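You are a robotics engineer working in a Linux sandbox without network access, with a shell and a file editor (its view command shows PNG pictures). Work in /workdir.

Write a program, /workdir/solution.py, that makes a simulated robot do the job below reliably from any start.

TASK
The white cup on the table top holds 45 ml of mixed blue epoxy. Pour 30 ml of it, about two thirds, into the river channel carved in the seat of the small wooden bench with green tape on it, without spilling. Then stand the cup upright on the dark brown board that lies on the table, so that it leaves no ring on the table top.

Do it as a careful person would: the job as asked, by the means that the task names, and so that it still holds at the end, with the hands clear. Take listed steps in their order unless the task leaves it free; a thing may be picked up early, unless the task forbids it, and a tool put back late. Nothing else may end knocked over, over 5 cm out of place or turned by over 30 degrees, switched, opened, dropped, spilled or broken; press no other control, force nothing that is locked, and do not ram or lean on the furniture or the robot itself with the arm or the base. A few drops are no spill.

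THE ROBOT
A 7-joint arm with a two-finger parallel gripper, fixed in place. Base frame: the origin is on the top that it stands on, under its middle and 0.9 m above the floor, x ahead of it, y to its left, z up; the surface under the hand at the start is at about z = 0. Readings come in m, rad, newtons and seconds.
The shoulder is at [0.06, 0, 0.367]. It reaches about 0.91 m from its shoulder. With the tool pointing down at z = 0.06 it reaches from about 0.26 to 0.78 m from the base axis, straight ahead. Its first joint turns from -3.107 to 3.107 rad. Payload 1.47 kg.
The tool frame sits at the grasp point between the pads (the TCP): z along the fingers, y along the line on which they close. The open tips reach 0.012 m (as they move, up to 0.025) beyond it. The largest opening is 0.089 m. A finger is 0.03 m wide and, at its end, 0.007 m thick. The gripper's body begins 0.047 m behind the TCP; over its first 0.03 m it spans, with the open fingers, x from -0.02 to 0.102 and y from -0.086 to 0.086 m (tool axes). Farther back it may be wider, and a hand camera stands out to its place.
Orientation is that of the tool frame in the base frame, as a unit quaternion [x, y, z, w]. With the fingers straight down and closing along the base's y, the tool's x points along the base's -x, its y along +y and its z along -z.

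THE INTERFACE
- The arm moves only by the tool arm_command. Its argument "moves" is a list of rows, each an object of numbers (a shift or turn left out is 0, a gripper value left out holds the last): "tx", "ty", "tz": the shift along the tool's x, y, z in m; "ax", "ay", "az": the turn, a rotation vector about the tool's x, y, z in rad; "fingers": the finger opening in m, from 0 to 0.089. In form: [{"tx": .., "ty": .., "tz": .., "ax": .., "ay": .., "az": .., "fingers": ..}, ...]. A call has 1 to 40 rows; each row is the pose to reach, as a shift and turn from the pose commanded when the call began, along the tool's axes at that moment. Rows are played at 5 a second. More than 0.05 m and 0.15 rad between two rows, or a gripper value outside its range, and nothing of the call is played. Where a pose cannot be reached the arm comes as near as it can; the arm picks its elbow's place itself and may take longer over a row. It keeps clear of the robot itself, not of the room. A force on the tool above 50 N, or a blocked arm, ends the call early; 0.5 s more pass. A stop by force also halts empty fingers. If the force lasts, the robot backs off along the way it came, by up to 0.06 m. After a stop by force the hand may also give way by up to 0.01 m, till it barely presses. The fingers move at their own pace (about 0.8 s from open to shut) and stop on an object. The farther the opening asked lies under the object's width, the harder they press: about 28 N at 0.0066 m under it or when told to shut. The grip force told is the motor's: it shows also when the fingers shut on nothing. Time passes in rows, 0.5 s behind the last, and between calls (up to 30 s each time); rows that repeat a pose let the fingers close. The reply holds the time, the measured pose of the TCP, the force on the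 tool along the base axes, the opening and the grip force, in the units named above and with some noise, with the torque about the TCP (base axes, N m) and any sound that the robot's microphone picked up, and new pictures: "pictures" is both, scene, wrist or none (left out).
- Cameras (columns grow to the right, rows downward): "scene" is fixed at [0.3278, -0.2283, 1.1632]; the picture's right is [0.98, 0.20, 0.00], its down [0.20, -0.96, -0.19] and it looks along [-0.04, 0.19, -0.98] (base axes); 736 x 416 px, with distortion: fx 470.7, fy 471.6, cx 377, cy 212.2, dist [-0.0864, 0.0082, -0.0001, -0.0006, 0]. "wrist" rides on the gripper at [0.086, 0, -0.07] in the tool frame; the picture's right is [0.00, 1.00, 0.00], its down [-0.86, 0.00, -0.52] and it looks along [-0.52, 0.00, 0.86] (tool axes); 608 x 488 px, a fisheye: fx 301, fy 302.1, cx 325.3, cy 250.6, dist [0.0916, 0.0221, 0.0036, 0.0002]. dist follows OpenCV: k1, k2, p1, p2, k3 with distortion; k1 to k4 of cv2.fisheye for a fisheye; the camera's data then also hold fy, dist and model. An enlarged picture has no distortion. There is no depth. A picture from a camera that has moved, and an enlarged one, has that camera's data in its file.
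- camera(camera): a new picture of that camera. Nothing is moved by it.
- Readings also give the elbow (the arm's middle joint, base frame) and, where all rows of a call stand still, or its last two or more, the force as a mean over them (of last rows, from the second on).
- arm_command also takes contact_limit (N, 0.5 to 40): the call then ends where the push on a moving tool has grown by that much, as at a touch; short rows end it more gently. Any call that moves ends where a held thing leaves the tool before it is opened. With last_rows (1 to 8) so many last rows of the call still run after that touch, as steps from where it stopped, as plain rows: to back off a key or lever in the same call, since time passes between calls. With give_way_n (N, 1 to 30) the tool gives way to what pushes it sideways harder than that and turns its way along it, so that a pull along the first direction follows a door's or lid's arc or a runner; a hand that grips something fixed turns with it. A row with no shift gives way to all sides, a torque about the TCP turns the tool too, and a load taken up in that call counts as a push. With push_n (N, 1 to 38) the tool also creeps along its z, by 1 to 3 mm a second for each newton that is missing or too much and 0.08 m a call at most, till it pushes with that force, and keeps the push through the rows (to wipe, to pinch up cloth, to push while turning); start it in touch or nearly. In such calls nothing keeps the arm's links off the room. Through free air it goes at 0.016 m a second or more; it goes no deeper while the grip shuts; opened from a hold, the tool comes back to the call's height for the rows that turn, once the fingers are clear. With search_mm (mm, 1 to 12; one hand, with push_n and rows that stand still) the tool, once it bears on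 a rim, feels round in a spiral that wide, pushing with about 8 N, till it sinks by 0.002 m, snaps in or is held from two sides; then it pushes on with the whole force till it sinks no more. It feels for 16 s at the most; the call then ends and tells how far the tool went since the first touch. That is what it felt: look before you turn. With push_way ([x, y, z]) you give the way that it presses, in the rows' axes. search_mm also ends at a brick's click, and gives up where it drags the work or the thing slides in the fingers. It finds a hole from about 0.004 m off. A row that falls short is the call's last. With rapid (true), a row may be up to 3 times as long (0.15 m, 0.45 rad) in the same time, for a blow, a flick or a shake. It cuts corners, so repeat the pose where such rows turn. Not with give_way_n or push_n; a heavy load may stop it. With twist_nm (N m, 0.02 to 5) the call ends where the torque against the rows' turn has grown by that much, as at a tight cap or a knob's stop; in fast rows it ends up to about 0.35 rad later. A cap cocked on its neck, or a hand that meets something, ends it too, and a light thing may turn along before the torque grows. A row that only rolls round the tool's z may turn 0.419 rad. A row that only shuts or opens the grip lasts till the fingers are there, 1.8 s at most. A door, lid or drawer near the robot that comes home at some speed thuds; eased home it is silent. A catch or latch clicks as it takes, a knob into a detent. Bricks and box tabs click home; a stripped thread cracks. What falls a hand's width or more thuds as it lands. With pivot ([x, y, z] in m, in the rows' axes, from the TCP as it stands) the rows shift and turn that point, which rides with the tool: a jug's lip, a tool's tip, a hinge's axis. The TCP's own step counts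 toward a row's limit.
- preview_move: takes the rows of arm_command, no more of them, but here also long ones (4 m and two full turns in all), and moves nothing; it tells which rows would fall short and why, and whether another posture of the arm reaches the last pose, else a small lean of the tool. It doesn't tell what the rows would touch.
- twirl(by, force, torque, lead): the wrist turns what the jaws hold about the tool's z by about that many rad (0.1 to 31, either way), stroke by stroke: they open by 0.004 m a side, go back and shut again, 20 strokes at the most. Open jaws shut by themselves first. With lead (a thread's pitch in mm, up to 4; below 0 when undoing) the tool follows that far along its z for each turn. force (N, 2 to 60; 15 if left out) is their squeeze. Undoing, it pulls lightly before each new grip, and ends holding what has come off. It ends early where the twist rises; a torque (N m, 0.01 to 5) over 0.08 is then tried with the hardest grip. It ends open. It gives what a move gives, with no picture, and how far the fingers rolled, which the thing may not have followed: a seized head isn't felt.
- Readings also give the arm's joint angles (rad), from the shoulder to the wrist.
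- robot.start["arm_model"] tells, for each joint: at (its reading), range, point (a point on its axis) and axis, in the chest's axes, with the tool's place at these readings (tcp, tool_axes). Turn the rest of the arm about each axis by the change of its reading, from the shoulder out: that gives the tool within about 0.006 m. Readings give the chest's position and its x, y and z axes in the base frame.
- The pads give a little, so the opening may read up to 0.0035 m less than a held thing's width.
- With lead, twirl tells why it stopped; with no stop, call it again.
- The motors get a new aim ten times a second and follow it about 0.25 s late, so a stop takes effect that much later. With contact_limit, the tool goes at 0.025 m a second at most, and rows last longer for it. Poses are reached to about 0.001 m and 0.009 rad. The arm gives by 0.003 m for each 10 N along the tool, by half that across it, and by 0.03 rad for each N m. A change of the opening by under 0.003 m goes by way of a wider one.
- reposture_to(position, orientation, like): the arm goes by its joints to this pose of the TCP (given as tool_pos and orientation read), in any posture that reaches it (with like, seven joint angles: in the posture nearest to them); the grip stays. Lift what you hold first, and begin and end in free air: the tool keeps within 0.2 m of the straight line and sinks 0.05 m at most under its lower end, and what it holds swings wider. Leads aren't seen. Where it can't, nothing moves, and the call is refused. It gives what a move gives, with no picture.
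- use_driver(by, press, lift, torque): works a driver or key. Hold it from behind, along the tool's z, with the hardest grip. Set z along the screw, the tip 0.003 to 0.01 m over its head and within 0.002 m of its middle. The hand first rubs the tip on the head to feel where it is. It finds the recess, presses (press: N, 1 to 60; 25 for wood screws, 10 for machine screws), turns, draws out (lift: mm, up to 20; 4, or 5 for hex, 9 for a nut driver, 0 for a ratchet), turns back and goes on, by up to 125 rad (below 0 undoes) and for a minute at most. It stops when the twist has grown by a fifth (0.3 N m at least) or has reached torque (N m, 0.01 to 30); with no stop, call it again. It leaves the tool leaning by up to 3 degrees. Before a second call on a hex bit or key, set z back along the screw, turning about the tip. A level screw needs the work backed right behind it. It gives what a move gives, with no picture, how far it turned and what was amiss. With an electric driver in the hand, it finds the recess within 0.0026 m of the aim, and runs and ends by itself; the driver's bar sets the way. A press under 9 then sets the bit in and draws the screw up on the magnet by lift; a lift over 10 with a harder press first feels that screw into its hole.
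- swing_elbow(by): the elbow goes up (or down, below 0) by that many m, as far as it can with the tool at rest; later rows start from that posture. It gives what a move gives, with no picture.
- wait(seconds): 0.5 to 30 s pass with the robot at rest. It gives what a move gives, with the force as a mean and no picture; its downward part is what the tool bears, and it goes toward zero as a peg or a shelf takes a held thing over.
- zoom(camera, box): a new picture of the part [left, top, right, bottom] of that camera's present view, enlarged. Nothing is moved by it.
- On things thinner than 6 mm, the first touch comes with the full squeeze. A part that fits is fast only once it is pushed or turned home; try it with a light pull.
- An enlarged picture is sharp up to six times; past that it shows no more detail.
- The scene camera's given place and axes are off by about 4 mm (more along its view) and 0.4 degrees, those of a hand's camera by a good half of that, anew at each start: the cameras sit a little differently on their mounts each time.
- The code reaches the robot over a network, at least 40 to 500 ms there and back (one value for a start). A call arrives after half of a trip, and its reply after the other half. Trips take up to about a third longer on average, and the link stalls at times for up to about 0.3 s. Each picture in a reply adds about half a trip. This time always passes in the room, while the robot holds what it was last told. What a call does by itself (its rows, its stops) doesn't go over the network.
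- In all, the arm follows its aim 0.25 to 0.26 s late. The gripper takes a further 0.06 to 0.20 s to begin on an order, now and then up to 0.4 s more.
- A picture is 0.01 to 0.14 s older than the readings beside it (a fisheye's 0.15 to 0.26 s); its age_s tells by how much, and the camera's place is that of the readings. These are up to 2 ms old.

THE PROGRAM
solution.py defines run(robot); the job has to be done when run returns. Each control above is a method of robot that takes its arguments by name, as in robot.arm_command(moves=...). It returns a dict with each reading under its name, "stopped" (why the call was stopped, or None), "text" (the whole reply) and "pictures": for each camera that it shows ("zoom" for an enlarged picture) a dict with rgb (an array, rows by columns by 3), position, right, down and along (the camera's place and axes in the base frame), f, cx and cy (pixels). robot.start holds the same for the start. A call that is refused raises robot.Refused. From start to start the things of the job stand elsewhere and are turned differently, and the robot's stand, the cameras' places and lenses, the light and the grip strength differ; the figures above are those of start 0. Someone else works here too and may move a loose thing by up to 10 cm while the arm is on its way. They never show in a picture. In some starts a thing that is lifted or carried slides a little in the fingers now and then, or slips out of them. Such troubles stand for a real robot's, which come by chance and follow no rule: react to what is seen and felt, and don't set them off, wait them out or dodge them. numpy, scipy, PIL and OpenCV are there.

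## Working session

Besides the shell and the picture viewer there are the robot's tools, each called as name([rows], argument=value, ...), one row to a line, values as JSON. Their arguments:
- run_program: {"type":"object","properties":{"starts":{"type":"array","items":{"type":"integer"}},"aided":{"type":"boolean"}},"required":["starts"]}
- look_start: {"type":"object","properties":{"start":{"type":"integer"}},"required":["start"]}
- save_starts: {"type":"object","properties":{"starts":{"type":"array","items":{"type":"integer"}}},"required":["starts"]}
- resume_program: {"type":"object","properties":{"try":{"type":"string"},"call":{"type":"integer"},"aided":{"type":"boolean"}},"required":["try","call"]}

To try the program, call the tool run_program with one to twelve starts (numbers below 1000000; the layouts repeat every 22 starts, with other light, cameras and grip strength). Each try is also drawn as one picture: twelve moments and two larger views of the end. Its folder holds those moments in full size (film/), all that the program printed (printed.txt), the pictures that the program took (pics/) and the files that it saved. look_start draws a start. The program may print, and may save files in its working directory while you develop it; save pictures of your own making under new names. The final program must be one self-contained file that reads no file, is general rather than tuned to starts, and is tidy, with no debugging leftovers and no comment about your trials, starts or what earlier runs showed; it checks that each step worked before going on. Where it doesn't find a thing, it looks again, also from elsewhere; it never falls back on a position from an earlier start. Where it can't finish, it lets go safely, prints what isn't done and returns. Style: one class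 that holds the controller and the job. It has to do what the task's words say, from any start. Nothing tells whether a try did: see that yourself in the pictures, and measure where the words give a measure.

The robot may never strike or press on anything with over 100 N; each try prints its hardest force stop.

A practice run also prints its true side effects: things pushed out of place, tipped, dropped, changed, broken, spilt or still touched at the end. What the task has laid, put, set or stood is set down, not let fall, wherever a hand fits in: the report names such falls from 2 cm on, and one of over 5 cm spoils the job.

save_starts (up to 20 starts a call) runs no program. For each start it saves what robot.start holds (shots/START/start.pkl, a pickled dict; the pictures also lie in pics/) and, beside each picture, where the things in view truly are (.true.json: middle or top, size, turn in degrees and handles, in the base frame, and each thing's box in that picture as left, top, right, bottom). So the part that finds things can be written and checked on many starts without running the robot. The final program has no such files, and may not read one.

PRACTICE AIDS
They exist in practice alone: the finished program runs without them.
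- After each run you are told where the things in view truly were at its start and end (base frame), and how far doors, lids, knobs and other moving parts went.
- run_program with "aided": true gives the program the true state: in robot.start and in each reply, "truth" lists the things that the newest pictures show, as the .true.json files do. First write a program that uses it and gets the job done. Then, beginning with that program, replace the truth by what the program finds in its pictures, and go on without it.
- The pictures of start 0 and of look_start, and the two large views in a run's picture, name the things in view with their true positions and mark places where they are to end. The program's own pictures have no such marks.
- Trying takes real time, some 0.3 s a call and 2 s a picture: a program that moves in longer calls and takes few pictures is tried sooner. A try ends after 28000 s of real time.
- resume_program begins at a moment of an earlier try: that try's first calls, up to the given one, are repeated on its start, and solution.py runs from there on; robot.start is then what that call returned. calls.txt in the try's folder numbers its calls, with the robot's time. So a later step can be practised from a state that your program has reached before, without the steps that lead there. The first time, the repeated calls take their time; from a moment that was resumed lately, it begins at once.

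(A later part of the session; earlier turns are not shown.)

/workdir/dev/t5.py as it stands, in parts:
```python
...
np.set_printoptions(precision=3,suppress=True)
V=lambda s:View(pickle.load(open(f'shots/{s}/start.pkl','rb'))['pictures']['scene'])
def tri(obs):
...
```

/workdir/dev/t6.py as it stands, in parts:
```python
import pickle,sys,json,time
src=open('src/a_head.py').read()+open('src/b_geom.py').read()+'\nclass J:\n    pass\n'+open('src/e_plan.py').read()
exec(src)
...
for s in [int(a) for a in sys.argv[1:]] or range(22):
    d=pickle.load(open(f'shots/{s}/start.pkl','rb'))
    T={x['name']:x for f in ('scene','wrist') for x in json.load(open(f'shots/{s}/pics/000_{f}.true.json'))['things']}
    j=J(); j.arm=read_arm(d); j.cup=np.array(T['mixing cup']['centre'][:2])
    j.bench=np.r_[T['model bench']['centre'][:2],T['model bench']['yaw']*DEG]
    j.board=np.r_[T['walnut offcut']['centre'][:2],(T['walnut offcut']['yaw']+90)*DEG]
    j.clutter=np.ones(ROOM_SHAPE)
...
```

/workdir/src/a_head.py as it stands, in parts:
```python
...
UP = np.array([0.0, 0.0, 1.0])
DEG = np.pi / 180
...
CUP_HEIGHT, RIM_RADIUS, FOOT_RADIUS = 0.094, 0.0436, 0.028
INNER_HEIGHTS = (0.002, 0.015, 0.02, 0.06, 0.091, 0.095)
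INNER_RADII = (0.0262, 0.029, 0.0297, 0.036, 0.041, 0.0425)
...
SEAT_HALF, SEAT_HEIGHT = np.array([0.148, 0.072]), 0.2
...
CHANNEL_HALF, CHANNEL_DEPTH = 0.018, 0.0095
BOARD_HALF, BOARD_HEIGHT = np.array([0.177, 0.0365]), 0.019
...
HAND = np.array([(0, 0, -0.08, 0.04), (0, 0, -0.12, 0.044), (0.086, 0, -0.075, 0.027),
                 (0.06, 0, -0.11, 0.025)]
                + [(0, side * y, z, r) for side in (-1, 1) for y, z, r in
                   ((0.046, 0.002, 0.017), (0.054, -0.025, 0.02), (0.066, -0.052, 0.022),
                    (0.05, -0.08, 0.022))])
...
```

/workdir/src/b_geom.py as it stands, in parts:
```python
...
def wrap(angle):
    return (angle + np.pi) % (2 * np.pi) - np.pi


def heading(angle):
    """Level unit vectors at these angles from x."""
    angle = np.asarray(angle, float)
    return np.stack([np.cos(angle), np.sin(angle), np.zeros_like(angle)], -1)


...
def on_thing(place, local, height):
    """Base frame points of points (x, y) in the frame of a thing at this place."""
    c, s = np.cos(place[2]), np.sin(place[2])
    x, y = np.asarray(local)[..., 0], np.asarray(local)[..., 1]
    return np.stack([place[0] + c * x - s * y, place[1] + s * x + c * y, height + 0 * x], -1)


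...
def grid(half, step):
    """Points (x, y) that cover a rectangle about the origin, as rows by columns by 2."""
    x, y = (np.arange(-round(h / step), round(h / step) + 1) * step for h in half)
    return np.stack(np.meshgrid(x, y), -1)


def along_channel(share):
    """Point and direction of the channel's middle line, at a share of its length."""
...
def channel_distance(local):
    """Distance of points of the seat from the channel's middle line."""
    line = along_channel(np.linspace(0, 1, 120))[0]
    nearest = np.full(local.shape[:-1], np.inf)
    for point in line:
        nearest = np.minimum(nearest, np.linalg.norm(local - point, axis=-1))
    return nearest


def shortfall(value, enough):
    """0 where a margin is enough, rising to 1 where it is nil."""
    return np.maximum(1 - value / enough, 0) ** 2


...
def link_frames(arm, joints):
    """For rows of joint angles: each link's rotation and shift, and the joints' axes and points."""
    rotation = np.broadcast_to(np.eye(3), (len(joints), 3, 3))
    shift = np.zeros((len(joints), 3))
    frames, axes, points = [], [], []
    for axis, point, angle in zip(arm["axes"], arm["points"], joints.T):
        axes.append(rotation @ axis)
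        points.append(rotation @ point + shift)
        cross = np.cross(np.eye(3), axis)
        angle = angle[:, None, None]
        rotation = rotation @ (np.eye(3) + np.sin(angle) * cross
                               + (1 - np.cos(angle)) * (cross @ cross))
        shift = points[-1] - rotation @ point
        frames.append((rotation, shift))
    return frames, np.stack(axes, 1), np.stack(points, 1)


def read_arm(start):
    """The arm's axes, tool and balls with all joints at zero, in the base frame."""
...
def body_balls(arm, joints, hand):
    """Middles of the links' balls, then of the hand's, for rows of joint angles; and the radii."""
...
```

```bash
cd /workdir; cat > src/c_vision.py <<'E'


# ---------------------------------------------------------------- pictures
# A view is a camera's picture with "log" (its colours' logarithms) and "clear" (1 where the
# robot and what it holds do not block the sight).

def camera_axes(view):
    return np.array([view["right"], view["down"], view["along"]], float)


def focal(view):
    return np.array([view["f"], view.get("fy", view["f"])], float)


def project(view, points):
    """Pixels of base frame points."""
    seen = (points - view["position"]) @ camera_axes(view).T
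    if view.get("model") == "fisheye":
        side = np.hypot(seen[..., 0], seen[..., 1]) + 1e-12
        angle = np.arctan2(side, seen[..., 2])
        bent = angle * np.polyval(np.r_[view["dist"][::-1], 1], angle ** 2)
        flat = seen[..., :2] * (bent / side)[..., None]
    else:
        flat = seen[..., :2] / np.maximum(seen[..., 2:], 1e-3)
        if view.get("dist") is not None:
            k1, k2, _, _, k3 = view["dist"]
            square = np.minimum((flat ** 2).sum(-1, keepdims=True), 2.0)
            flat = flat * np.polyval([k3, k2, k1, 1], square)
    return flat * focal(view) + (view["cx"], view["cy"])


def rays(view, pixels):
    """Unit directions, in the base frame, of pixels."""
    flat = ((pixels - (view["cx"], view["cy"])) / focal(view)).reshape(-1, 1, 2)
    if view.get("model") == "fisheye":
        flat = cv2.fisheye.undistortPoints(flat, np.eye(3), np.array(view["dist"], float))
    elif view.get("dist") is not None:
        flat = cv2.undistortPoints(flat, np.eye(3), np.array(view["dist"], float))
    flat = flat.reshape(pixels.shape)
    ways = np.concatenate([flat, np.ones_like(flat[..., :1])], -1) @ camera_axes(view)
    return ways / np.linalg.norm(ways, axis=-1, keepdims=True)


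def blocked(eye, ways, middles, radii):
    """Which lines of sight from the eye pass through one of the balls."""
    offsets = middles - eye
    distance = np.linalg.norm(offsets, axis=-1)
    outside = distance > radii + 0.012
    cone = np.sqrt(1 - (radii[outside] / distance[outside]) ** 2)
    return (ways @ (offsets[outside] / distance[outside, None]).T > cone).any(-1)


def make_view(picture, middles, radii):
    view = dict(picture, position=np.array(picture["position"], float))
    height, width = picture["rgb"].shape[:2]
    pixels = np.stack(np.meshgrid(np.linspace(1.5, width - 2.5, width // 4),
                                  np.linspace(1.5, height - 2.5, height // 4)), -1)
    clear = ~blocked(view["position"], rays(view, pixels), middles, radii + 0.004)
    view["clear"] = cv2.resize(clear.astype(np.float32), (width, height))
    view["clear"][picture["rgb"].max(-1) < 3] = 0
    view["log"] = np.log(picture["rgb"].astype(np.float32) + 8)
    return view


def sample(view, image, points):
    """An image of this view, read where the points (rows by columns by 3) show; 0 outside it."""
    pixels = project(view, points).astype(np.float32)
    return cv2.remap(image, pixels[..., 0], pixels[..., 1], cv2.INTER_LINEAR)


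def visible(view, points):
    return sample(view, view["clear"], points) > 0.99


def blur(image, sigma):
    return cv2.GaussianBlur(image, (0, 0), sigma)


def ramp(value, low, high):
    return np.clip((value - low) / (high - low), 0, 1)


def box_round(view, points):
    """The part of the picture that shows these points, or None where they lie outside it."""
    pixels = project(view, points).reshape(-1, 2)
    size = np.array(view["rgb"].shape[1::-1])
    low, high = np.maximum(pixels.min(0), 0), np.minimum(pixels.max(0), size - 1)
    return [int(v) for v in (*low, *high)] if (high - low).min() > 20 else None


def colours(view):
    """Lightness, warmth (red over blue) and yellowness, against the white of the table top."""
    log = blur(view["log"], 0.7)
    light, spread = log.mean(-1), np.ptp(log, axis=-1)
    plain = (view["clear"] > 0.99) & (spread < 0.22) & (log.max(-1) < np.log(258))
    white = np.median(log[plain & (light >= np.percentile(light[plain], 90) - 0.3)], 0)
    red, green, blue = np.moveaxis(log - white.astype(np.float32), -1, 0)
    return (red + green + blue) / 3, red - blue, green - blue


# ---------------------------------------------------------------- finding things on the table

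def search_table(view, height, images, shapes, judge, yaws):
    """The best place for a flat shape at this height, and its score.

    `shapes` gives masks for points in the thing's frame. `judge` scores the images' means
    under them, and gets the share of the first mask that is in sight.
    """
    step = 0.005
    plane = on_thing((0.5, 0, 0), grid((0.75, 0.95), step), height)
    seen = visible(view, plane).astype(np.float32)
    layers = [sample(view, image.astype(np.float32), plane) * seen for image in images]
    best = (-np.inf, None)
    for yaw in yaws:
        masks = [mask.astype(np.float32) / mask.sum()
                 for mask in shapes(on_thing((0, 0, -yaw), grid((0.21, 0.21), step), 0)[..., :2])]

        def spread(layer, mask):
            return cv2.filter2D(layer, -1, mask, borderType=cv2.BORDER_CONSTANT)

        shares = [spread(seen, mask) for mask in masks]
        score = judge(lambda i, m: spread(layers[i], masks[m]) / np.maximum(shares[m], 0.05), shares[0])
        cell = np.unravel_index(score.argmax(), score.shape)
        best = max(best, (float(score[cell]), np.r_[plane[cell][:2], yaw]), key=lambda b: b[0])
    return best


def beyond(local, half):
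    return (abs(local) - half).max(-1)


def spot_bench(view):
    """The rough place of the bench: a pale wooden seat with the darker channel in it."""
    light, warm, yellow = colours(view)
    wood = ramp(warm, 0.15, 0.26) * ramp(light, -0.95, -0.7) * ramp(yellow, 0.03, 0.1)

    def shapes(local):
        out, off = beyond(local, SEAT_HALF), channel_distance(local)
        inside = out < -0.004
        return (inside, (out > 0.004) & (out < 0.02), inside & (off < CHANNEL_HALF),
                inside & (off > CHANNEL_HALF + 0.003) & (off < CHANNEL_HALF + 0.02))

    def judge(mean, share):
        channel = np.clip(mean(1, 3) - mean(1, 2), -0.2, 0.2)
        return (mean(0, 0) - 0.5 * mean(0, 1) + 2 * channel) * ramp(share, 0.2, 0.6)

    score, place = search_table(view, SEAT_HEIGHT, (wood, np.clip(light, -0.9, 0.3)), shapes, judge,
                                np.arange(0, 360, 5) * DEG)
    return place if score > 0.8 else None


def spot_board(view):
    """The rough place of the board: a dark brown strip on the white table."""
    light, warm, yellow = colours(view)
    brown = ramp(warm, 0.15, 0.28) * ramp(-light, 0.4, 0.6) * ramp(yellow, -0.04, 0.03)
    table = ramp(light, -0.6, -0.35) * (1 - ramp(warm, 0.15, 0.3))

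    def shapes(local):
        out = beyond(local, BOARD_HALF)
        return out < -0.003, (out > 0.006) & (out < 0.025)

    def judge(mean, share):
        return (mean(0, 0) - mean(0, 1)) * ramp(mean(1, 1), 0.1, 0.4) * ramp(share, 0.2, 0.6)

    score, place = search_table(view, BOARD_HEIGHT, (brown, table), shapes, judge,
                                np.arange(0, 180, 3) * DEG)
    return place if score > 0.7 else None


def ring(radius, height, count=48):
    return radius * heading(np.arange(count) * 2 * np.pi / count) + height * UP


def spot_cup(view, level):
    """The rough place of the cup: blue where its epoxy must show, and white wall all round."""
    light, warm, _ = colours(view)
    blue = (ramp(-warm, 0.25, 0.6) * view["clear"]).astype(np.float32)
    white = (ramp(light, -1.1, -0.7) * (1 - ramp(abs(warm), 0.15, 0.3))).astype(np.float32)
    _, _, stats, middles = cv2.connectedComponentsWithStats((blue > 0.5).astype(np.uint8))
    radius = np.interp(level, INNER_HEIGHTS, INNER_RADII)
    pool = np.vstack([ring(r * radius, level, 16) for r in (0.3, 0.6, 0.85)])
    wall = np.vstack([ring(radius + 0.008, level), ring(0.037, 0.08), ring(0.042, 0.09)])
    shifts = on_thing((0, 0, 0), grid((0.03, 0.03), 0.002), 0).reshape(-1, 1, 3)
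    best = (0.45, None)
    for way in rays(view, middles)[1:][stats[1:, cv2.CC_STAT_AREA] > 25]:
        middle = view["position"] + way * (level - view["position"][2]) / min(way[2], -1e-3)
        if np.hypot(*middle[:2]) > 1.1 or middle[0] < -0.2:
            continue
        feet = middle * (1, 1, 0) + shifts
        to_eye = view["position"] - middle

        def past_rim(points):
            at_rim = points + to_eye * (CUP_HEIGHT - points[:, 2:]) / to_eye[2]
            return np.hypot(at_rim[:, 0], at_rim[:, 1]) < RIM_RADIUS

        open_pool = pool[past_rim(pool)]
        if len(open_pool) < 12:
            continue
        on_pool = wall + to_eye * (level - wall[:, 2:]) / to_eye[2]
        open_wall = wall[np.hypot(on_pool[:, 0], on_pool[:, 1]) > radius + 0.004]
        whiteness = sample(view, white, feet + open_wall).mean(1)
        score = np.sqrt(sample(view, blue, feet + open_pool).mean(1)) * ramp(whiteness, 0.6, 1)
        best = max(best, (score.max(), feet[score.argmax(), 0, :2]), key=lambda b: b[0])
    return best[1]
E
cat > dev/t7.py <<'E'
import pickle,sys,json,time
src=open('src/a_head.py').read()+open('src/b_geom.py').read()+open('src/c_vision.py').read()
src=src.replace("return place if score > 0.8 else None","return score,place").replace("return place if score > 0.7 else None","return score,place").replace("best = (0.45, None)","best=(0,None)").replace("    return best[1]","    return best")
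exec(src)
np.set_printoptions(precision=2,suppress=True,linewidth=200)
for s in [int(a) for a in sys.argv[1:]] or range(40):
    d=pickle.load(open(f'shots/{s}/start.pkl','rb'))
    T={x['name']:x for f in ('scene','wrist') for x in json.load(open(f'shots/{s%22}/pics/000_{f}.true.json'))['things']}
    arm=read_arm(d); m,r=body_balls(arm,np.array([d['joint angles']]),HAND)
    cup=np.array(T['mixing cup']['centre'][:2])
    bench=np.r_[T['model bench']['centre'][:2],T['model bench']['yaw']*DEG]
    board=np.r_[T['walnut offcut']['centre'][:2],(T['walnut offcut']['yaw']+90)*DEG]
    o=f'{s:2d}'; t=time.time()
    for c in ('scene','wrist'):
        v=make_view(d['pictures'][c],m[0],r)
        a,p=spot_bench(v); o+=f" | B {a:.2f} {np.hypot(*(p-bench)[:2])*1000:4.0f} {wrap(p[2]-bench[2])/DEG:4.0f}"
        a,p=spot_board(v); o+=f" W {a:.2f} {np.hypot(*(p-board)[:2])*1000:4.0f} {wrap(2*(p[2]-board[2]))/2/DEG:3.0f}"
        a,p=spot_cup(v,.02); o+=f" C {a:.2f} {np.hypot(*(p-cup))*1000 if p is not None else -1:4.0f}"
    print(o,f'{time.time()-t:.1f}s',flush=True)
E
python3 dev/t7.py
```

```text
 0 | B 1.33    3    0 W 0.32   41  -3 C 0.99    5 | B 1.26    2    0 W 1.00    2   0 C 1.00    2 20.9s
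 1 | B 1.21    1    0 W 0.97    4   0 C 1.00    3 | B 0.90 1112  140 W 0.79    4   0 C 1.00    5 20.7s
 2 | B 1.30   11   -1 W 0.99    6  -1 C 0.65   12 | B 0.62  661  -36 W 0.99   11  -1 C 1.00    7 20.7s
 3 | B 1.28    7   -3 W 0.97    3  -1 C 1.00    4 | B 1.24    3    2 W 0.85   14  -1 C 0.99    6 22.2s
 4 | B 1.32    8   -2 W 0.99   10   0 C 1.00    6 | B 1.25    9   -2 W 0.98    7   0 C 0.95    2 20.5s
 5 | B 1.35    6   -1 W 0.99    6  -1 C 0.98   12 | B 0.94   28  -11 W 0.98   11  -1 C 0.99    7 24.4s
 6 | B 1.35    5   -1 W 1.00    1  -0 C 0.93   12 | B 1.26    4   -1 W 0.91   15  -0 C 1.00    6 27.5s
 7 | B 1.26    4   -1 W 0.95    6  -1 C 1.00    9 | B 0.77  102  -81 W 0.98    4  -1 C 0.99    3 31.1s
 8 | B 1.38    2   -1 W 1.00    6   0 C 0.16  364 | B 0.84  607  -36 W 0.98    4   0 C 0.98    6 29.1s
 9 | B 1.38   14    0 W 0.98   16  -1 C 0.98   14 | B 0.85  722 -135 W 0.98    7  -1 C 0.00   -1 25.1s
10 | B 1.37    1    1 W 1.00    1  -1 C 0.96    4 | B 0.99   65  111 W 0.99    8  -1 C 0.00   -1 24.4s
11 | B 1.35    5    3 W 0.99    4   1 C 0.97    8 | B 1.26    7    3 W 0.99    8  -2 C 0.02  670 21.4s
12 | B 1.36    6    1 W 0.98    5   1 C 1.00    2 | B 0.85  124  -44 W 0.99    6   1 C 0.99    2 25.2s
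13 | B 1.30    3    0 W 0.98    4  -1 C 1.00    4 | B 1.36    2    0 W 0.99   15  -1 C 0.00   -1 22.2s
14 | B 1.34    1    3 W 0.99    5  -1 C 0.53   19 | B 1.34    1    3 W 0.85   27   5 C 0.00   -1 20.5s
15 | B 1.28   11   -2 W 0.98    2   1 C 0.99    2 | B 1.23    8   -2 W 0.62   23  -5 C 0.17  205 21.1s
16 | B 0.85  498  -79 W 1.00    5   0 C 1.00    4 | B 1.35    3    1 W 1.00   12   0 C 0.19  415 26.4s
17 | B 1.28    8    2 W 0.99    1   1 C 1.00    7 | B 0.83  189  132 W 0.99    1   1 C 0.00   -1 29.6s
18 | B 1.36   12   -1 W 1.00   14  -1 C 0.98   13 | B 0.84  724 -171 W 0.98   22  -1 C 0.00   -1 33.6s
19 | B 1.38    6    0 W 1.00   11   0 C 0.93    6 | B 0.90  646 -130 W 1.00    1   0 C 1.00    2 31.0s
20 | B 1.22    4    0 W 1.00    3   1 C 1.00    2 | B 1.26    7    0 W 1.00   12   1 C 0.25  587 33.4s
21 | B 1.32    2    0 W 0.99    4   0 C 1.00    3 | B 0.71  744  -80 W 0.62   87   3 C 0.19  435 32.0s
Still running in the background as job /tmp/bash_jobs.1000/896f494b92d9 (pid 1831).
```

```bash
cd /workdir; kill -- -$(cat /tmp/bash_jobs.1000/896f494b92d9/pid); python3 - <<'E'
s=open('src/b_geom.py').read()
i=s.index('    line = along_channel(np.linspace(0, 1, 120))'); j=s.index('def shortfall')
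s=s[:i]+'''    offsets, runs = local[..., None, :] - CHANNEL[:-1], np.diff(CHANNEL, axis=0)
    share = np.clip((offsets * runs).sum(-1) / (runs ** 2).sum(-1), 0, 1)
    return np.linalg.norm(offsets - share[..., None] * runs, axis=-1).min(-1)


'''+s[j:]
open('src/b_geom.py','w').write(s)
s=open('src/c_vision.py').read()
s=s.replace("    step = 0.005\n","    step = 0.007\n").replace("grid((0.21, 0.21), step)","grid((0.2, 0.2), step)")
s=s.replace("layers = [sample(view, image.astype(np.float32), plane) * seen","layers = [sample(view, blur(image.astype(np.float32), 1), plane) * seen")
s=s.replace("score > 0.8 else","score > 1.1 else")
open('src/c_vision.py','w').write(s)
E
sed -i 's/score > 0.8 else/score > 1.1 else/' dev/t7.py; python3 dev/t7.py 0 7 10 14 16 20 $(seq 22 39)
```

```text
 0 | B 1.32    4    0 W 0.33   40  -3 C 0.99    5 | B 1.22    5    0 W 0.99    0   0 C 1.00    2 18.5s
 7 | B 1.22    9    4 W 0.93    8  -1 C 1.00    9 | B 0.76   96  -76 W 0.98    3  -1 C 0.99    3 17.5s
10 | B 1.35    3    1 W 0.97    6  -1 C 0.96    4 | B 0.98   69  111 W 0.99    6  -1 C 0.00   -1 20.6s
14 | B 1.30    3    3 W 0.97    4  -1 C 0.53   19 | B 1.32    3   -2 W 0.84   28   5 C 0.00   -1 20.0s
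16 | B 0.85  497  -74 W 1.00    7   0 C 1.00    4 | B 1.36    4    1 W 1.00    7   0 C 0.19  415 17.9s
20 | B 1.20    3    0 W 0.98    4   1 C 1.00    2 | B 1.23    9    0 W 0.98   12   1 C 0.25  587 17.4s
22 | B 1.31    4    0 W 0.99    7   0 C 1.00    7 | B 1.02  149  -50 W 0.56    7   0 C 1.00    4 14.9s
23 | B 1.23    9    0 W 0.96    6   0 C 1.00    8 | B 1.26    3    0 W 0.90    2   0 C 1.00    0 15.1s
24 | B 1.32    5   -1 W 0.92    7  -1 C 0.97   10 | B 0.72  722   39 W 0.95    9  -1 C 0.14  470 15.8s
25 | B 1.29    8   -3 W 0.98    4  -1 C 1.00    2 | B 1.16    4    2 W 0.97    9  -1 C 0.91    2 16.2s
26 | B 1.30    5    3 W 0.96    4   0 C 1.00    7 | B 1.20   23   -7 W 0.79  448   3 C 0.22  409 16.6s
27 | B 1.26   11   -1 W 0.97   10  -1 C 0.59   10 | B 1.21    8    4 W 0.56  231  59 C 0.32  398 16.3s
28 | B 1.21   10   -1 W 0.96   18  -0 C 1.00   10 | B 1.15   15   -1 W 0.93   13  -0 C 0.34  175 15.4s
29 | B 1.32    5   -1 W 0.97    4  -1 C 0.70    9 | B 0.86  133  -71 W 0.96    8  -1 C 0.00   -1 18.3s
30 | B 1.31    5   -1 W 0.98    5   0 C 0.00   -1 | B 1.11    5   -1 W 0.99    2   0 C 0.98    8 16.4s
31 | B 1.25    9    0 W 0.98    4  -1 C 1.00    4 | B 1.17    5    5 W 0.90   10   2 C 0.26  249 17.4s
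32 | B 1.36    4    1 W 0.98    6   2 C 0.92    5 | B 1.25    7    1 W 0.98    6  -1 C 0.99    4 18.0s
33 | B 1.20    7    3 W 0.95    8   1 C 1.00    8 | B 0.92  162  -37 W 0.94   15   1 C 0.28  598 19.9s
34 | B 1.33    8    1 W 0.98    5   1 C 1.00    6 | B 1.20    6    6 W 0.98    8   1 C 0.00   -1 19.3s
35 | B 1.12   13    0 W 0.93   16  -1 C 0.99   14 | B 1.35    2    0 W 0.98   14  -1 C 0.00   -1 21.0s
36 | B 1.27    9   -2 W 0.96    6  -1 C 1.00    3 | B 1.30    9   -2 W 0.97    4  -1 C 0.98    4 18.8s
37 | B 1.26   14    3 W 0.98   19   1 C 0.98   17 | B 1.24    5   -2 W 0.97    6   1 C 0.93    6 21.5s
38 | B 1.22    4    1 W 0.99    7   0 C 0.99    4 | B 1.36    3    1 W 0.99    7   0 C 0.06   37 18.5s
39 | B 1.29    0    2 W 0.97   10   1 C 0.05  230 | B 1.31    7    2 W 0.97   10   1 C 0.98    7 18.0s
```

```bash
cd /workdir; ls src dev; ps aux --sort=-%cpu | head -4; python3 -m cProfile -s tottime dev/t7.py 3 2>&1 | head -20
```

```text
dev:
base.py
cam.py
exp_pour1.py
kin.py
mont.py
t1.py
t2.py
t3.py
t4.py
t5.py
t6.py
t7.py
tile.py
tp.py

src:
a_head.py
b_geom.py
c_vision.py
e_plan.py
USER       PID %CPU %MEM    VSZ   RSS TTY      STAT START   TIME COMMAND
root         1  0.4  0.3  66852 12772 ?        S<Ll 17:59   0:17 /process_api --firecracker-init --addr 0.0.0.0:2024 --max-ws-buffer-size 32768 --block-local-connections --log-vsock-port 5002 --control-vsock-port 5001 --listen-vsock-port 2024 --tcp-readiness-only --auth-required
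 3 | B 1.23    4    2 W 0.94    3  -1 C 1.00    4 | B 1.21    3    2 W 0.83   14  -1 C 0.99    6 18.9s
         638960 function calls (621279 primitive calls) in 22.091 seconds

   Ordered by: internal time

   ncalls  tottime  percall  cumtime  percall filename:lineno(function)
     1752   16.210    0.009   16.210    0.009 {filter2D}
     1769    1.048    0.001    1.048    0.001 {method 'reduce' of 'numpy.ufunc' objects}
     1000    0.718    0.001    0.718    0.001 {method 'read' of '_io.BufferedReader' objects}
    91/88    0.606    0.007    0.646    0.007 {built-in method _imp.create_dynamic}
      144    0.310    0.002    0.716    0.005 <string>:133(channel_distance)
      936    0.210    0.000    8.805    0.009 <string>:410(<lambda>)
       18    0.206    0.011    0.246    0.014 <string>:303(project)
        6    0.136    0.023    0.767    0.128 <string>:379(colours)
      505    0.121    0.000    0.121    0.000 {built-in method marshal.loads}
  693/109    0.066    0.000    0.135    0.001 _parser.py:511(_parse)
        4    0.061    0.015   17.868    4.467 <string>:391(search_table)
       70    0.057    0.001    0.057    0.001 {built-in method posix.listdir}
    527/1    0.053    0.000   22.097   22.097 {built-in method builtins.exec}
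      241    0.050    0.000    0.050    0.000 {built-in method builtins.eval}
```

```bash
cd /workdir; ls -la . src dev out runs; wc -l src/*; ps aux | grep python | head
```

```text
.:
total 44
drwxr-xr-x  9 agent agent 4096 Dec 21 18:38 .
drwxr-xr-x 22 root  root  4096 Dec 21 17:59 ..
drwxr-xr-x  2 agent agent 4096 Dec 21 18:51 dev
drwxr-xr-x  2 agent agent 4096 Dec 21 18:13 out
drwxr-xr-x  2 agent agent 4096 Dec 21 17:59 pics
drwxr-xr-x  8 agent agent 4096 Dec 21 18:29 runs
drwxr-xr-x 42 agent agent 4096 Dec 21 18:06 shots
-rw-r--r--  1 agent agent 6177 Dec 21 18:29 solution.py
drwxr-xr-x  2 agent agent 4096 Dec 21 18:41 src
drwxr-xr-x  3 agent agent 4096 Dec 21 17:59 start0

dev:
total 68
drwxr-xr-x 2 agent agent 4096 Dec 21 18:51 .
drwxr-xr-x 9 agent agent 4096 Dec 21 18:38 ..
-rw-r--r-- 1 agent agent 1550 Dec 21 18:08 base.py
-rw-r--r-- 1 agent agent 2015 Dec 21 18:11 cam.py
-rw-r--r-- 1 agent agent 7745 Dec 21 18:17 exp_pour1.py
-rw-r--r-- 1 agent agent 1609 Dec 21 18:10 kin.py
-rw-r--r-- 1 agent agent  875 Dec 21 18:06 mont.py
-rw-r--r-- 1 agent agent  817 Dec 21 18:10 t1.py
-rw-r--r-- 1 agent agent 1990 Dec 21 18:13 t2.py
-rw-r--r-- 1 agent agent 1462 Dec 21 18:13 t3.py
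-rw-r--r-- 1 agent agent 1789 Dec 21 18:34 t4.py
-rw-r--r-- 1 agent agent 1341 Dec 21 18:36 t5.py
-rw-r--r-- 1 agent agent 1217 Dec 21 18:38 t6.py
-rw-r--r-- 1 agent agent 1439 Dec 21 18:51 t7.py
-rw-r--r-- 1 agent agent  600 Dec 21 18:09 tile.py
-rw-r--r-- 1 agent agent  356 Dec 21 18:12 tp.py

out:
total 12832
drwxr-xr-x 2 agent agent    4096 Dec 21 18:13 .
drwxr-xr-x 9 agent agent    4096 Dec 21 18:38 ..
-rw-r--r-- 1 agent agent 2650132 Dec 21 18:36 a.png
-rw-r--r-- 1 agent agent 2629010 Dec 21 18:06 m0.png
-rw-r--r-- 1 agent agent 2600377 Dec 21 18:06 m1.png
-rw-r--r-- 1 agent agent 2526024 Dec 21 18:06 m2.png
-rw-r--r-- 1 agent agent 2659244 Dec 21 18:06 m3.png
-rw-r--r-- 1 agent agent    8803 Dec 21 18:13 rim_side1.png
-rw-r--r-- 1 agent agent    8840 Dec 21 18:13 rim_side2.png
-rw-r--r-- 1 agent agent    8296 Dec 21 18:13 rim_side3.png
-rw-r--r-- 1 agent agent    8288 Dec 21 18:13 rim_top.png
-rw-r--r-- 1 agent agent    8092 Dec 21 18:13 rim_top2.png

runs:
total 32
drwxr-xr-x 8 agent agent 4096 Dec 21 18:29 .
drwxr-xr-x 9 agent agent 4096 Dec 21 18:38 ..
drwxr-xr-x 4 agent agent 4096 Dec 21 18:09 003_start0
drwxr-xr-x 4 agent agent 4096 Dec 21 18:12 004_start9
drwxr-xr-x 4 agent agent 4096 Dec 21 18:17 005_start11
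drwxr-xr-x 4 agent agent 4096 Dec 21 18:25 006_start5
drwxr-xr-x 4 agent agent 4096 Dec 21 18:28 007_start5
drwxr-xr-x 4 agent agent 4096 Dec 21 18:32 008_start5

src:
total 48
drwxr-xr-x 2 agent agent  4096 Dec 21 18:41 .
drwxr-xr-x 9 agent agent  4096 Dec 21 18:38 ..
-rw-r--r-- 1 agent agent  3117 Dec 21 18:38 a_head.py
-rw-r--r-- 1 agent agent 10025 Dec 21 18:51 b_geom.py
-rw-r--r-- 1 agent agent  9041 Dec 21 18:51 c_vision.py
-rw-r--r-- 1 agent agent  9518 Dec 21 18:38 e_plan.py
   64 src/a_head.py
  224 src/b_geom.py
  204 src/c_vision.py
  162 src/e_plan.py
  654 total
agent     2008  0.0  0.0   4320  2660 ?        S    19:04   0:00 grep python
```

```bash
cd /workdir; cat src/a_head.py src/b_geom.py
```

```text
"""Pour 30 ml of epoxy into the bench's river channel, then stand the cup on the dark board."""

import cv2
import numpy as np
from scipy import ndimage
from scipy.optimize import least_squares, minimize
from scipy.spatial.transform import Rotation

# Lengths are in m, angles in rad and volumes in ml. A place on the table is (x, y, yaw).
UP = np.array([0.0, 0.0, 1.0])
DEG = np.pi / 180

# The cup. Its frame has the origin under the middle of its foot and z along its axis.
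CUP_HEIGHT, RIM_RADIUS, FOOT_RADIUS = 0.094, 0.0436, 0.028
INNER_HEIGHTS = (0.002, 0.015, 0.02, 0.06, 0.091, 0.095)
INNER_RADII = (0.0262, 0.029, 0.0297, 0.036, 0.041, 0.0425)
FULL_ML, POUR_ML = 45.0, 30.0

# The bench and the board. Their frames have the origin in the middle and x along the length.
SEAT_HALF, SEAT_HEIGHT = np.array([0.148, 0.072]), 0.2
CHANNEL = np.array([(-0.126, -0.071), (-0.104, -0.041), (-0.076, -0.019), (-0.041, -0.003),
                    (-0.002, 0.007), (0.029, -0.004), (0.054, -0.028), (0.074, -0.051),
                    (0.089, -0.071)])
CHANNEL_HALF, CHANNEL_DEPTH = 0.018, 0.0095
BOARD_HALF, BOARD_HEIGHT = np.array([0.177, 0.0365]), 0.019

# The grip: the pads' upper edges meet the cup's wall well below the rim, which would crack.
GRIP_HEIGHT = 0.071
GRIP_IN_TOOL = np.array([0.015, 0.0, 0.007])
OPEN = 0.089
STANDOFF = 0.075
CARRY_HEIGHT = 0.255
LAST_TILT = 77 * DEG

# The robot as rows of balls: (joint, from, to, radius), from the shoulder with all joints at zero.
LINKS = (
    (0, (0, 0, -0.22), (0, 0, 0), 0.06),
    (1, (0, 0.085, 0), (0, 0.085, 0.12), 0.05),
    (2, (0, 0, 0.13), (0.0525, 0, 0.293), 0.055),
    (2, (0.0525, -0.07, 0.293), (0.0525, -0.07, 0.293), 0.055),
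    (3, (-0.025, -0.07, 0.37), (-0.025, -0.07, 0.37), 0.05),
    (3, (-0.025, 0, 0.37), (-0.025, 0, 0.48), 0.05),
    (4, (-0.025, -0.04, 0.53), (-0.025, -0.065, 0.58), 0.036),
    (5, (-0.025, -0.055, 0.6355), (-0.025, 0.012, 0.6355), 0.048),
    (5, (-0.063, 0, 0.63), (-0.063, 0, 0.63), 0.05),
    (5, (-0.101, 0, 0.625), (-0.101, 0, 0.72), 0.049),
)
# The hand as balls in the tool frame: (x, y, z, radius).
HAND = np.array([(0, 0, -0.08, 0.04), (0, 0, -0.12, 0.044), (0.086, 0, -0.075, 0.027),
                 (0.06, 0, -0.11, 0.025)]
                + [(0, side * y, z, r) for side in (-1, 1) for y, z, r in
                   ((0.046, 0.002, 0.017), (0.054, -0.025, 0.02), (0.066, -0.052, 0.022),
                    (0.05, -0.08, 0.022))])
CUP_BALLS = np.array([(0, 0, 0.034, 0.034), (0, 0, 0.066, 0.04)]
                     + [(r * np.cos(a), r * np.sin(a), z, 0.002)
                        for r, z in ((FOOT_RADIUS, 0.002), (RIM_RADIUS, CUP_HEIGHT))
                        for a in np.arange(8) * np.pi / 4])
# The robot's own stand: a plate (middle, half sizes, top) and a mast with a box on top.
PLATE = ((-0.012, 0.04, 0.0), (0.14, 0.172), 0.1)
MAST = (-0.107, 0.169)
STRAIGHT_ELBOW, WRIST_LENGTH, WRIST_REACH = 0.4, 0.247, 0.72

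# The space over the table in which other things may lie, as a grid of cells.
ROOM_CORNER, ROOM_CELL, ROOM_SHAPE = np.array([-0.4, -1.0, 0.005]), 0.0125, (124, 161, 20)


# ---------------------------------------------------------------- geometry

def wrap(angle):
    return (angle + np.pi) % (2 * np.pi) - np.pi


def heading(angle):
    """Level unit vectors at these angles from x."""
    angle = np.asarray(angle, float)
    return np.stack([np.cos(angle), np.sin(angle), np.zeros_like(angle)], -1)


def turn(vectors):
    """Rotation matrices of an array of rotation vectors."""
    vectors = np.asarray(vectors, float)
    return Rotation.from_rotvec(vectors.reshape(-1, 3)).as_matrix().reshape(*vectors.shape, 3)


def about_z(angle):
    return turn(np.asarray(angle, float)[..., None] * UP)


def rotate(matrices, vectors):
    return (matrices @ np.asarray(vectors)[..., None])[..., 0]


def on_thing(place, local, height):
    """Base frame points of points (x, y) in the frame of a thing at this place."""
    c, s = np.cos(place[2]), np.sin(place[2])
    x, y = np.asarray(local)[..., 0], np.asarray(local)[..., 1]
    return np.stack([place[0] + c * x - s * y, place[1] + s * x + c * y, height + 0 * x], -1)


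def box_distance(points, place, half, top):
    """Signed distance from a box that stands on the table."""
    c, s = np.cos(place[2]), np.sin(place[2])
    dx, dy = points[..., 0] - place[0], points[..., 1] - place[1]
    out = np.stack([abs(c * dx + s * dy) - half[0], abs(c * dy - s * dx) - half[1],
                    points[..., 2] - top])
    return np.sqrt((np.maximum(out, 0) ** 2).sum(0)) + np.minimum(out.max(0), 0)


def post_distance(points, middle, radius, bottom, top):
    """Signed distance from an upright cylinder."""
    side = np.hypot(points[..., 0] - middle[0], points[..., 1] - middle[1]) - radius
    end = np.maximum(points[..., 2] - top, bottom - points[..., 2])
    return np.hypot(np.maximum(side, 0), np.maximum(end, 0)) + np.minimum(np.maximum(side, end), 0)


def grid(half, step):
    """Points (x, y) that cover a rectangle about the origin, as rows by columns by 2."""
    x, y = (np.arange(-round(h / step), round(h / step) + 1) * step for h in half)
    return np.stack(np.meshgrid(x, y), -1)


def along_channel(share):
    """Point and direction of the channel's middle line, at a share of its length."""
    run = np.r_[0, np.cumsum(np.linalg.norm(np.diff(CHANNEL, axis=0), axis=1))]

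    def point(s):
        return np.stack([np.interp(s, run / run[-1], column) for column in CHANNEL.T], -1)

    way = point(share + 0.04) - point(share - 0.04)
    return point(share), np.arctan2(way[..., 1], way[..., 0])


def channel_distance(local):
    """Distance of points of the seat from the channel's middle line."""
    offsets, runs = local[..., None, :] - CHANNEL[:-1], np.diff(CHANNEL, axis=0)
    share = np.clip((offsets * runs).sum(-1) / (runs ** 2).sum(-1), 0, 1)
    return np.linalg.norm(offsets - share[..., None] * runs, axis=-1).min(-1)


def shortfall(value, enough):
    """0 where a margin is enough, rising to 1 where it is nil."""
    return np.maximum(1 - value / enough, 0) ** 2


# ---------------------------------------------------------------- the arm's kinematics

def link_frames(arm, joints):
    """For rows of joint angles: each link's rotation and shift, and the joints' axes and points."""
    rotation = np.broadcast_to(np.eye(3), (len(joints), 3, 3))
    shift = np.zeros((len(joints), 3))
    frames, axes, points = [], [], []
    for axis, point, angle in zip(arm["axes"], arm["points"], joints.T):
        axes.append(rotation @ axis)
        points.append(rotation @ point + shift)
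        cross = np.cross(np.eye(3), axis)
        angle = angle[:, None, None]
        rotation = rotation @ (np.eye(3) + np.sin(angle) * cross
                               + (1 - np.cos(angle)) * (cross @ cross))
        shift = points[-1] - rotation @ point
        frames.append((rotation, shift))
    return frames, np.stack(axes, 1), np.stack(points, 1)


def read_arm(start):
    """The arm's axes, tool and balls with all joints at zero, in the base frame."""
    model = start["arm_model"]
    axes = np.array(model["axis"])
    chest = np.array(start["chest position"])
    arm = {"axes": axes / np.linalg.norm(axes, axis=1, keepdims=True),
           "points": np.array(model["point"]) + chest}
    frames, axes, points = link_frames(arm, -np.array([model["at"]]))
    rotation, shift = frames[-1][0][0], frames[-1][1][0]
    tool = Rotation.from_matrix(np.array(model["tool_axes"]).T).as_matrix()
    balls = np.array([(joint, *(points[0, 0] + middle), radius) for joint, a, b, radius in LINKS
                      for middle in np.linspace(a, b, 1 + int(np.ceil(
                          np.linalg.norm(np.subtract(a, b)) / 0.055)))])
    return {"axes": axes[0], "points": points[0], "limits": np.array(model["range"]),
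            "tcp": rotation @ (model["tcp"] + chest) + shift, "tool": rotation @ tool,
            "owner": balls[:, 0].astype(int), "balls": balls[:, 1:]}


def tool_pose(arm, joints):
    rotation, shift = link_frames(arm, joints)[0][-1]
    return rotation @ arm["tcp"] + shift, rotation @ arm["tool"]


def step_toward(arm, joints, position, orientation, damping=1e-5):
    """The least joint motion toward tool poses, as the arm makes it, and the error before it."""
    frames, axes, points = link_frames(arm, joints)
    rotation, shift = frames[-1]
    tcp = rotation @ arm["tcp"] + shift
    off = orientation @ (rotation @ arm["tool"]).transpose(0, 2, 1)
    twist = np.stack([off[:, 2, 1] - off[:, 1, 2], off[:, 0, 2] - off[:, 2, 0],
                      off[:, 1, 0] - off[:, 0, 1]], 1) / 2
    angle = np.arctan2(np.linalg.norm(twist, axis=1), (np.trace(off, axis1=1, axis2=2) - 1) / 2)
    twist *= (angle / np.maximum(np.sin(angle), 1e-9))[:, None]
    error = np.concatenate([position - tcp, twist], 1)
    effect = np.concatenate([np.cross(axes, tcp[:, None] - points), axes], 2)
    normal = effect.transpose(0, 2, 1) @ effect + damping * np.eye(6)
    motion = (effect @ np.linalg.solve(normal, error[..., None]))[..., 0]
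    return np.clip(motion, -0.4, 0.4), np.linalg.norm(error[:, :3], axis=1) + 0.15 * angle


def body_balls(arm, joints, hand):
    """Middles of the links' balls, then of the hand's, for rows of joint angles; and the radii."""
    frames = link_frames(arm, joints)[0]
    in_zero = np.vstack([arm["balls"][:, :3], arm["tcp"] + hand[:, :3] @ arm["tool"].T])
    owner = np.r_[arm["owner"], np.full(len(hand), 6)]
    middles = [in_zero[owner == joint] @ rotation.transpose(0, 2, 1) + shift[:, None]
               for joint, (rotation, shift) in enumerate(frames)]
    return np.concatenate(middles, 1), np.r_[arm["balls"][:, 3], hand[:, 3]]


# ---------------------------------------------------------------- poses of the cup and the tool
# A hold is the tool's (position, orientation) in the cup's frame. A path is (positions,
# orientations), with one row for each candidate and one column for each step.

def hold_at(pitch):
    """The hold with the fingers pointing this far below level and the camera above the cup."""
    c, s = np.cos(pitch), np.sin(pitch)
    orientation = np.array([[s, 0, c], [0, -1, 0], [c, 0, -s]])
    return GRIP_HEIGHT * UP - orientation @ GRIP_IN_TOOL, orientation


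def tool_for(hold, foot, attitude):
    return foot + attitude @ hold[0], attitude @ hold[1]


def hand_with_cup(hold):
    in_tool = (CUP_BALLS[:, :3] - hold[0]) @ hold[1]
    return np.vstack([HAND, np.column_stack([in_tool, CUP_BALLS[:, 3]])])


def join(*paths):
    return tuple(np.concatenate(parts, 1) for parts in zip(*paths))


def backward(path):
    return path[0][:, ::-1], path[1][:, ::-1]


def lift_path(hold, foot, facing, heights):
    """The upright cup, at each of these heights over its foot's place."""
    feet = foot[:, None] * (1, 1, 0) + np.asarray(heights)[:, None] * UP
    return tool_for(hold, feet, about_z(facing[:, None] + 0 * feet[..., 0]))


def leave_path(hold, foot, facing):
    """The open hand, from round the standing cup, back along its fingers and then up."""
    position, orientation = tool_for(hold, foot, about_z(facing))
    back = position[:, None] - orientation[:, None, :, 2] * np.linspace(0, STANDOFF, 3)[:, None]
    rise = np.linspace(0, 1, 6)[1:, None] * (CARRY_HEIGHT + 0.1 - back[:, -1:, 2:]) * UP
    positions = np.concatenate([back, back[:, -1:] + rise], 1)
    return positions, np.repeat(orientation[:, None], positions.shape[1], 1)


def carry_path(hold, shoulder, foot, facing, to_foot, to_facing, steps=14):
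    """The upright cup, on an arc round the robot from one place to each of some others."""
    share = np.linspace(0, 1, steps + 1)[1:]

    def polar(point):
        x, y = point[..., 0] - shoulder[0], point[..., 1] - shoulder[1]
        return np.hypot(x, y), np.arctan2(y, x)

    def blend(a, b):
        return a + (b - a)[:, None] * share

    (radius, bearing), (to_radius, to_bearing) = polar(foot), polar(to_foot)
    bearings = blend(bearing, to_bearing)
    across = wrap(facing - bearing)
    facings = bearings + blend(across, across + wrap(to_facing - to_bearing - across))
    feet = (shoulder * (1, 1, 0) + blend(radius, to_radius)[..., None] * heading(bearings)
            + blend(foot[2], to_foot[:, 2])[..., None] * UP)
    return tool_for(hold, feet, about_z(facings))


def tilt_path(hold, target, way, facing, tilts):
    """The cup tipped toward `way` by each tilt, its lip over the target and as low as is safe."""
    tilts = np.asarray(tilts, float)
    attitude = (turn(heading(way + np.pi / 2)[:, None] * tilts[:, None])
                @ about_z(facing)[:, None])
    lip = RIM_RADIUS * heading(way - facing) + CUP_HEIGHT * UP
    balls = np.vstack([np.column_stack([hold[0] + HAND[:, :3] @ hold[1].T, HAND[:, 3]]), CUP_BALLS])
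    lowest = (attitude[..., 2, :] @ balls[:, :3].T - balls[:, 3]).min(-1)
    gap = np.interp(tilts, (0, 50 * DEG), (CARRY_HEIGHT - SEAT_HEIGHT, 0.018))
    foot = target[:, None] - rotate(attitude, lip[:, None])
    foot[..., 2] = SEAT_HEIGHT + gap - lowest
    return tool_for(hold, foot, attitude)
```

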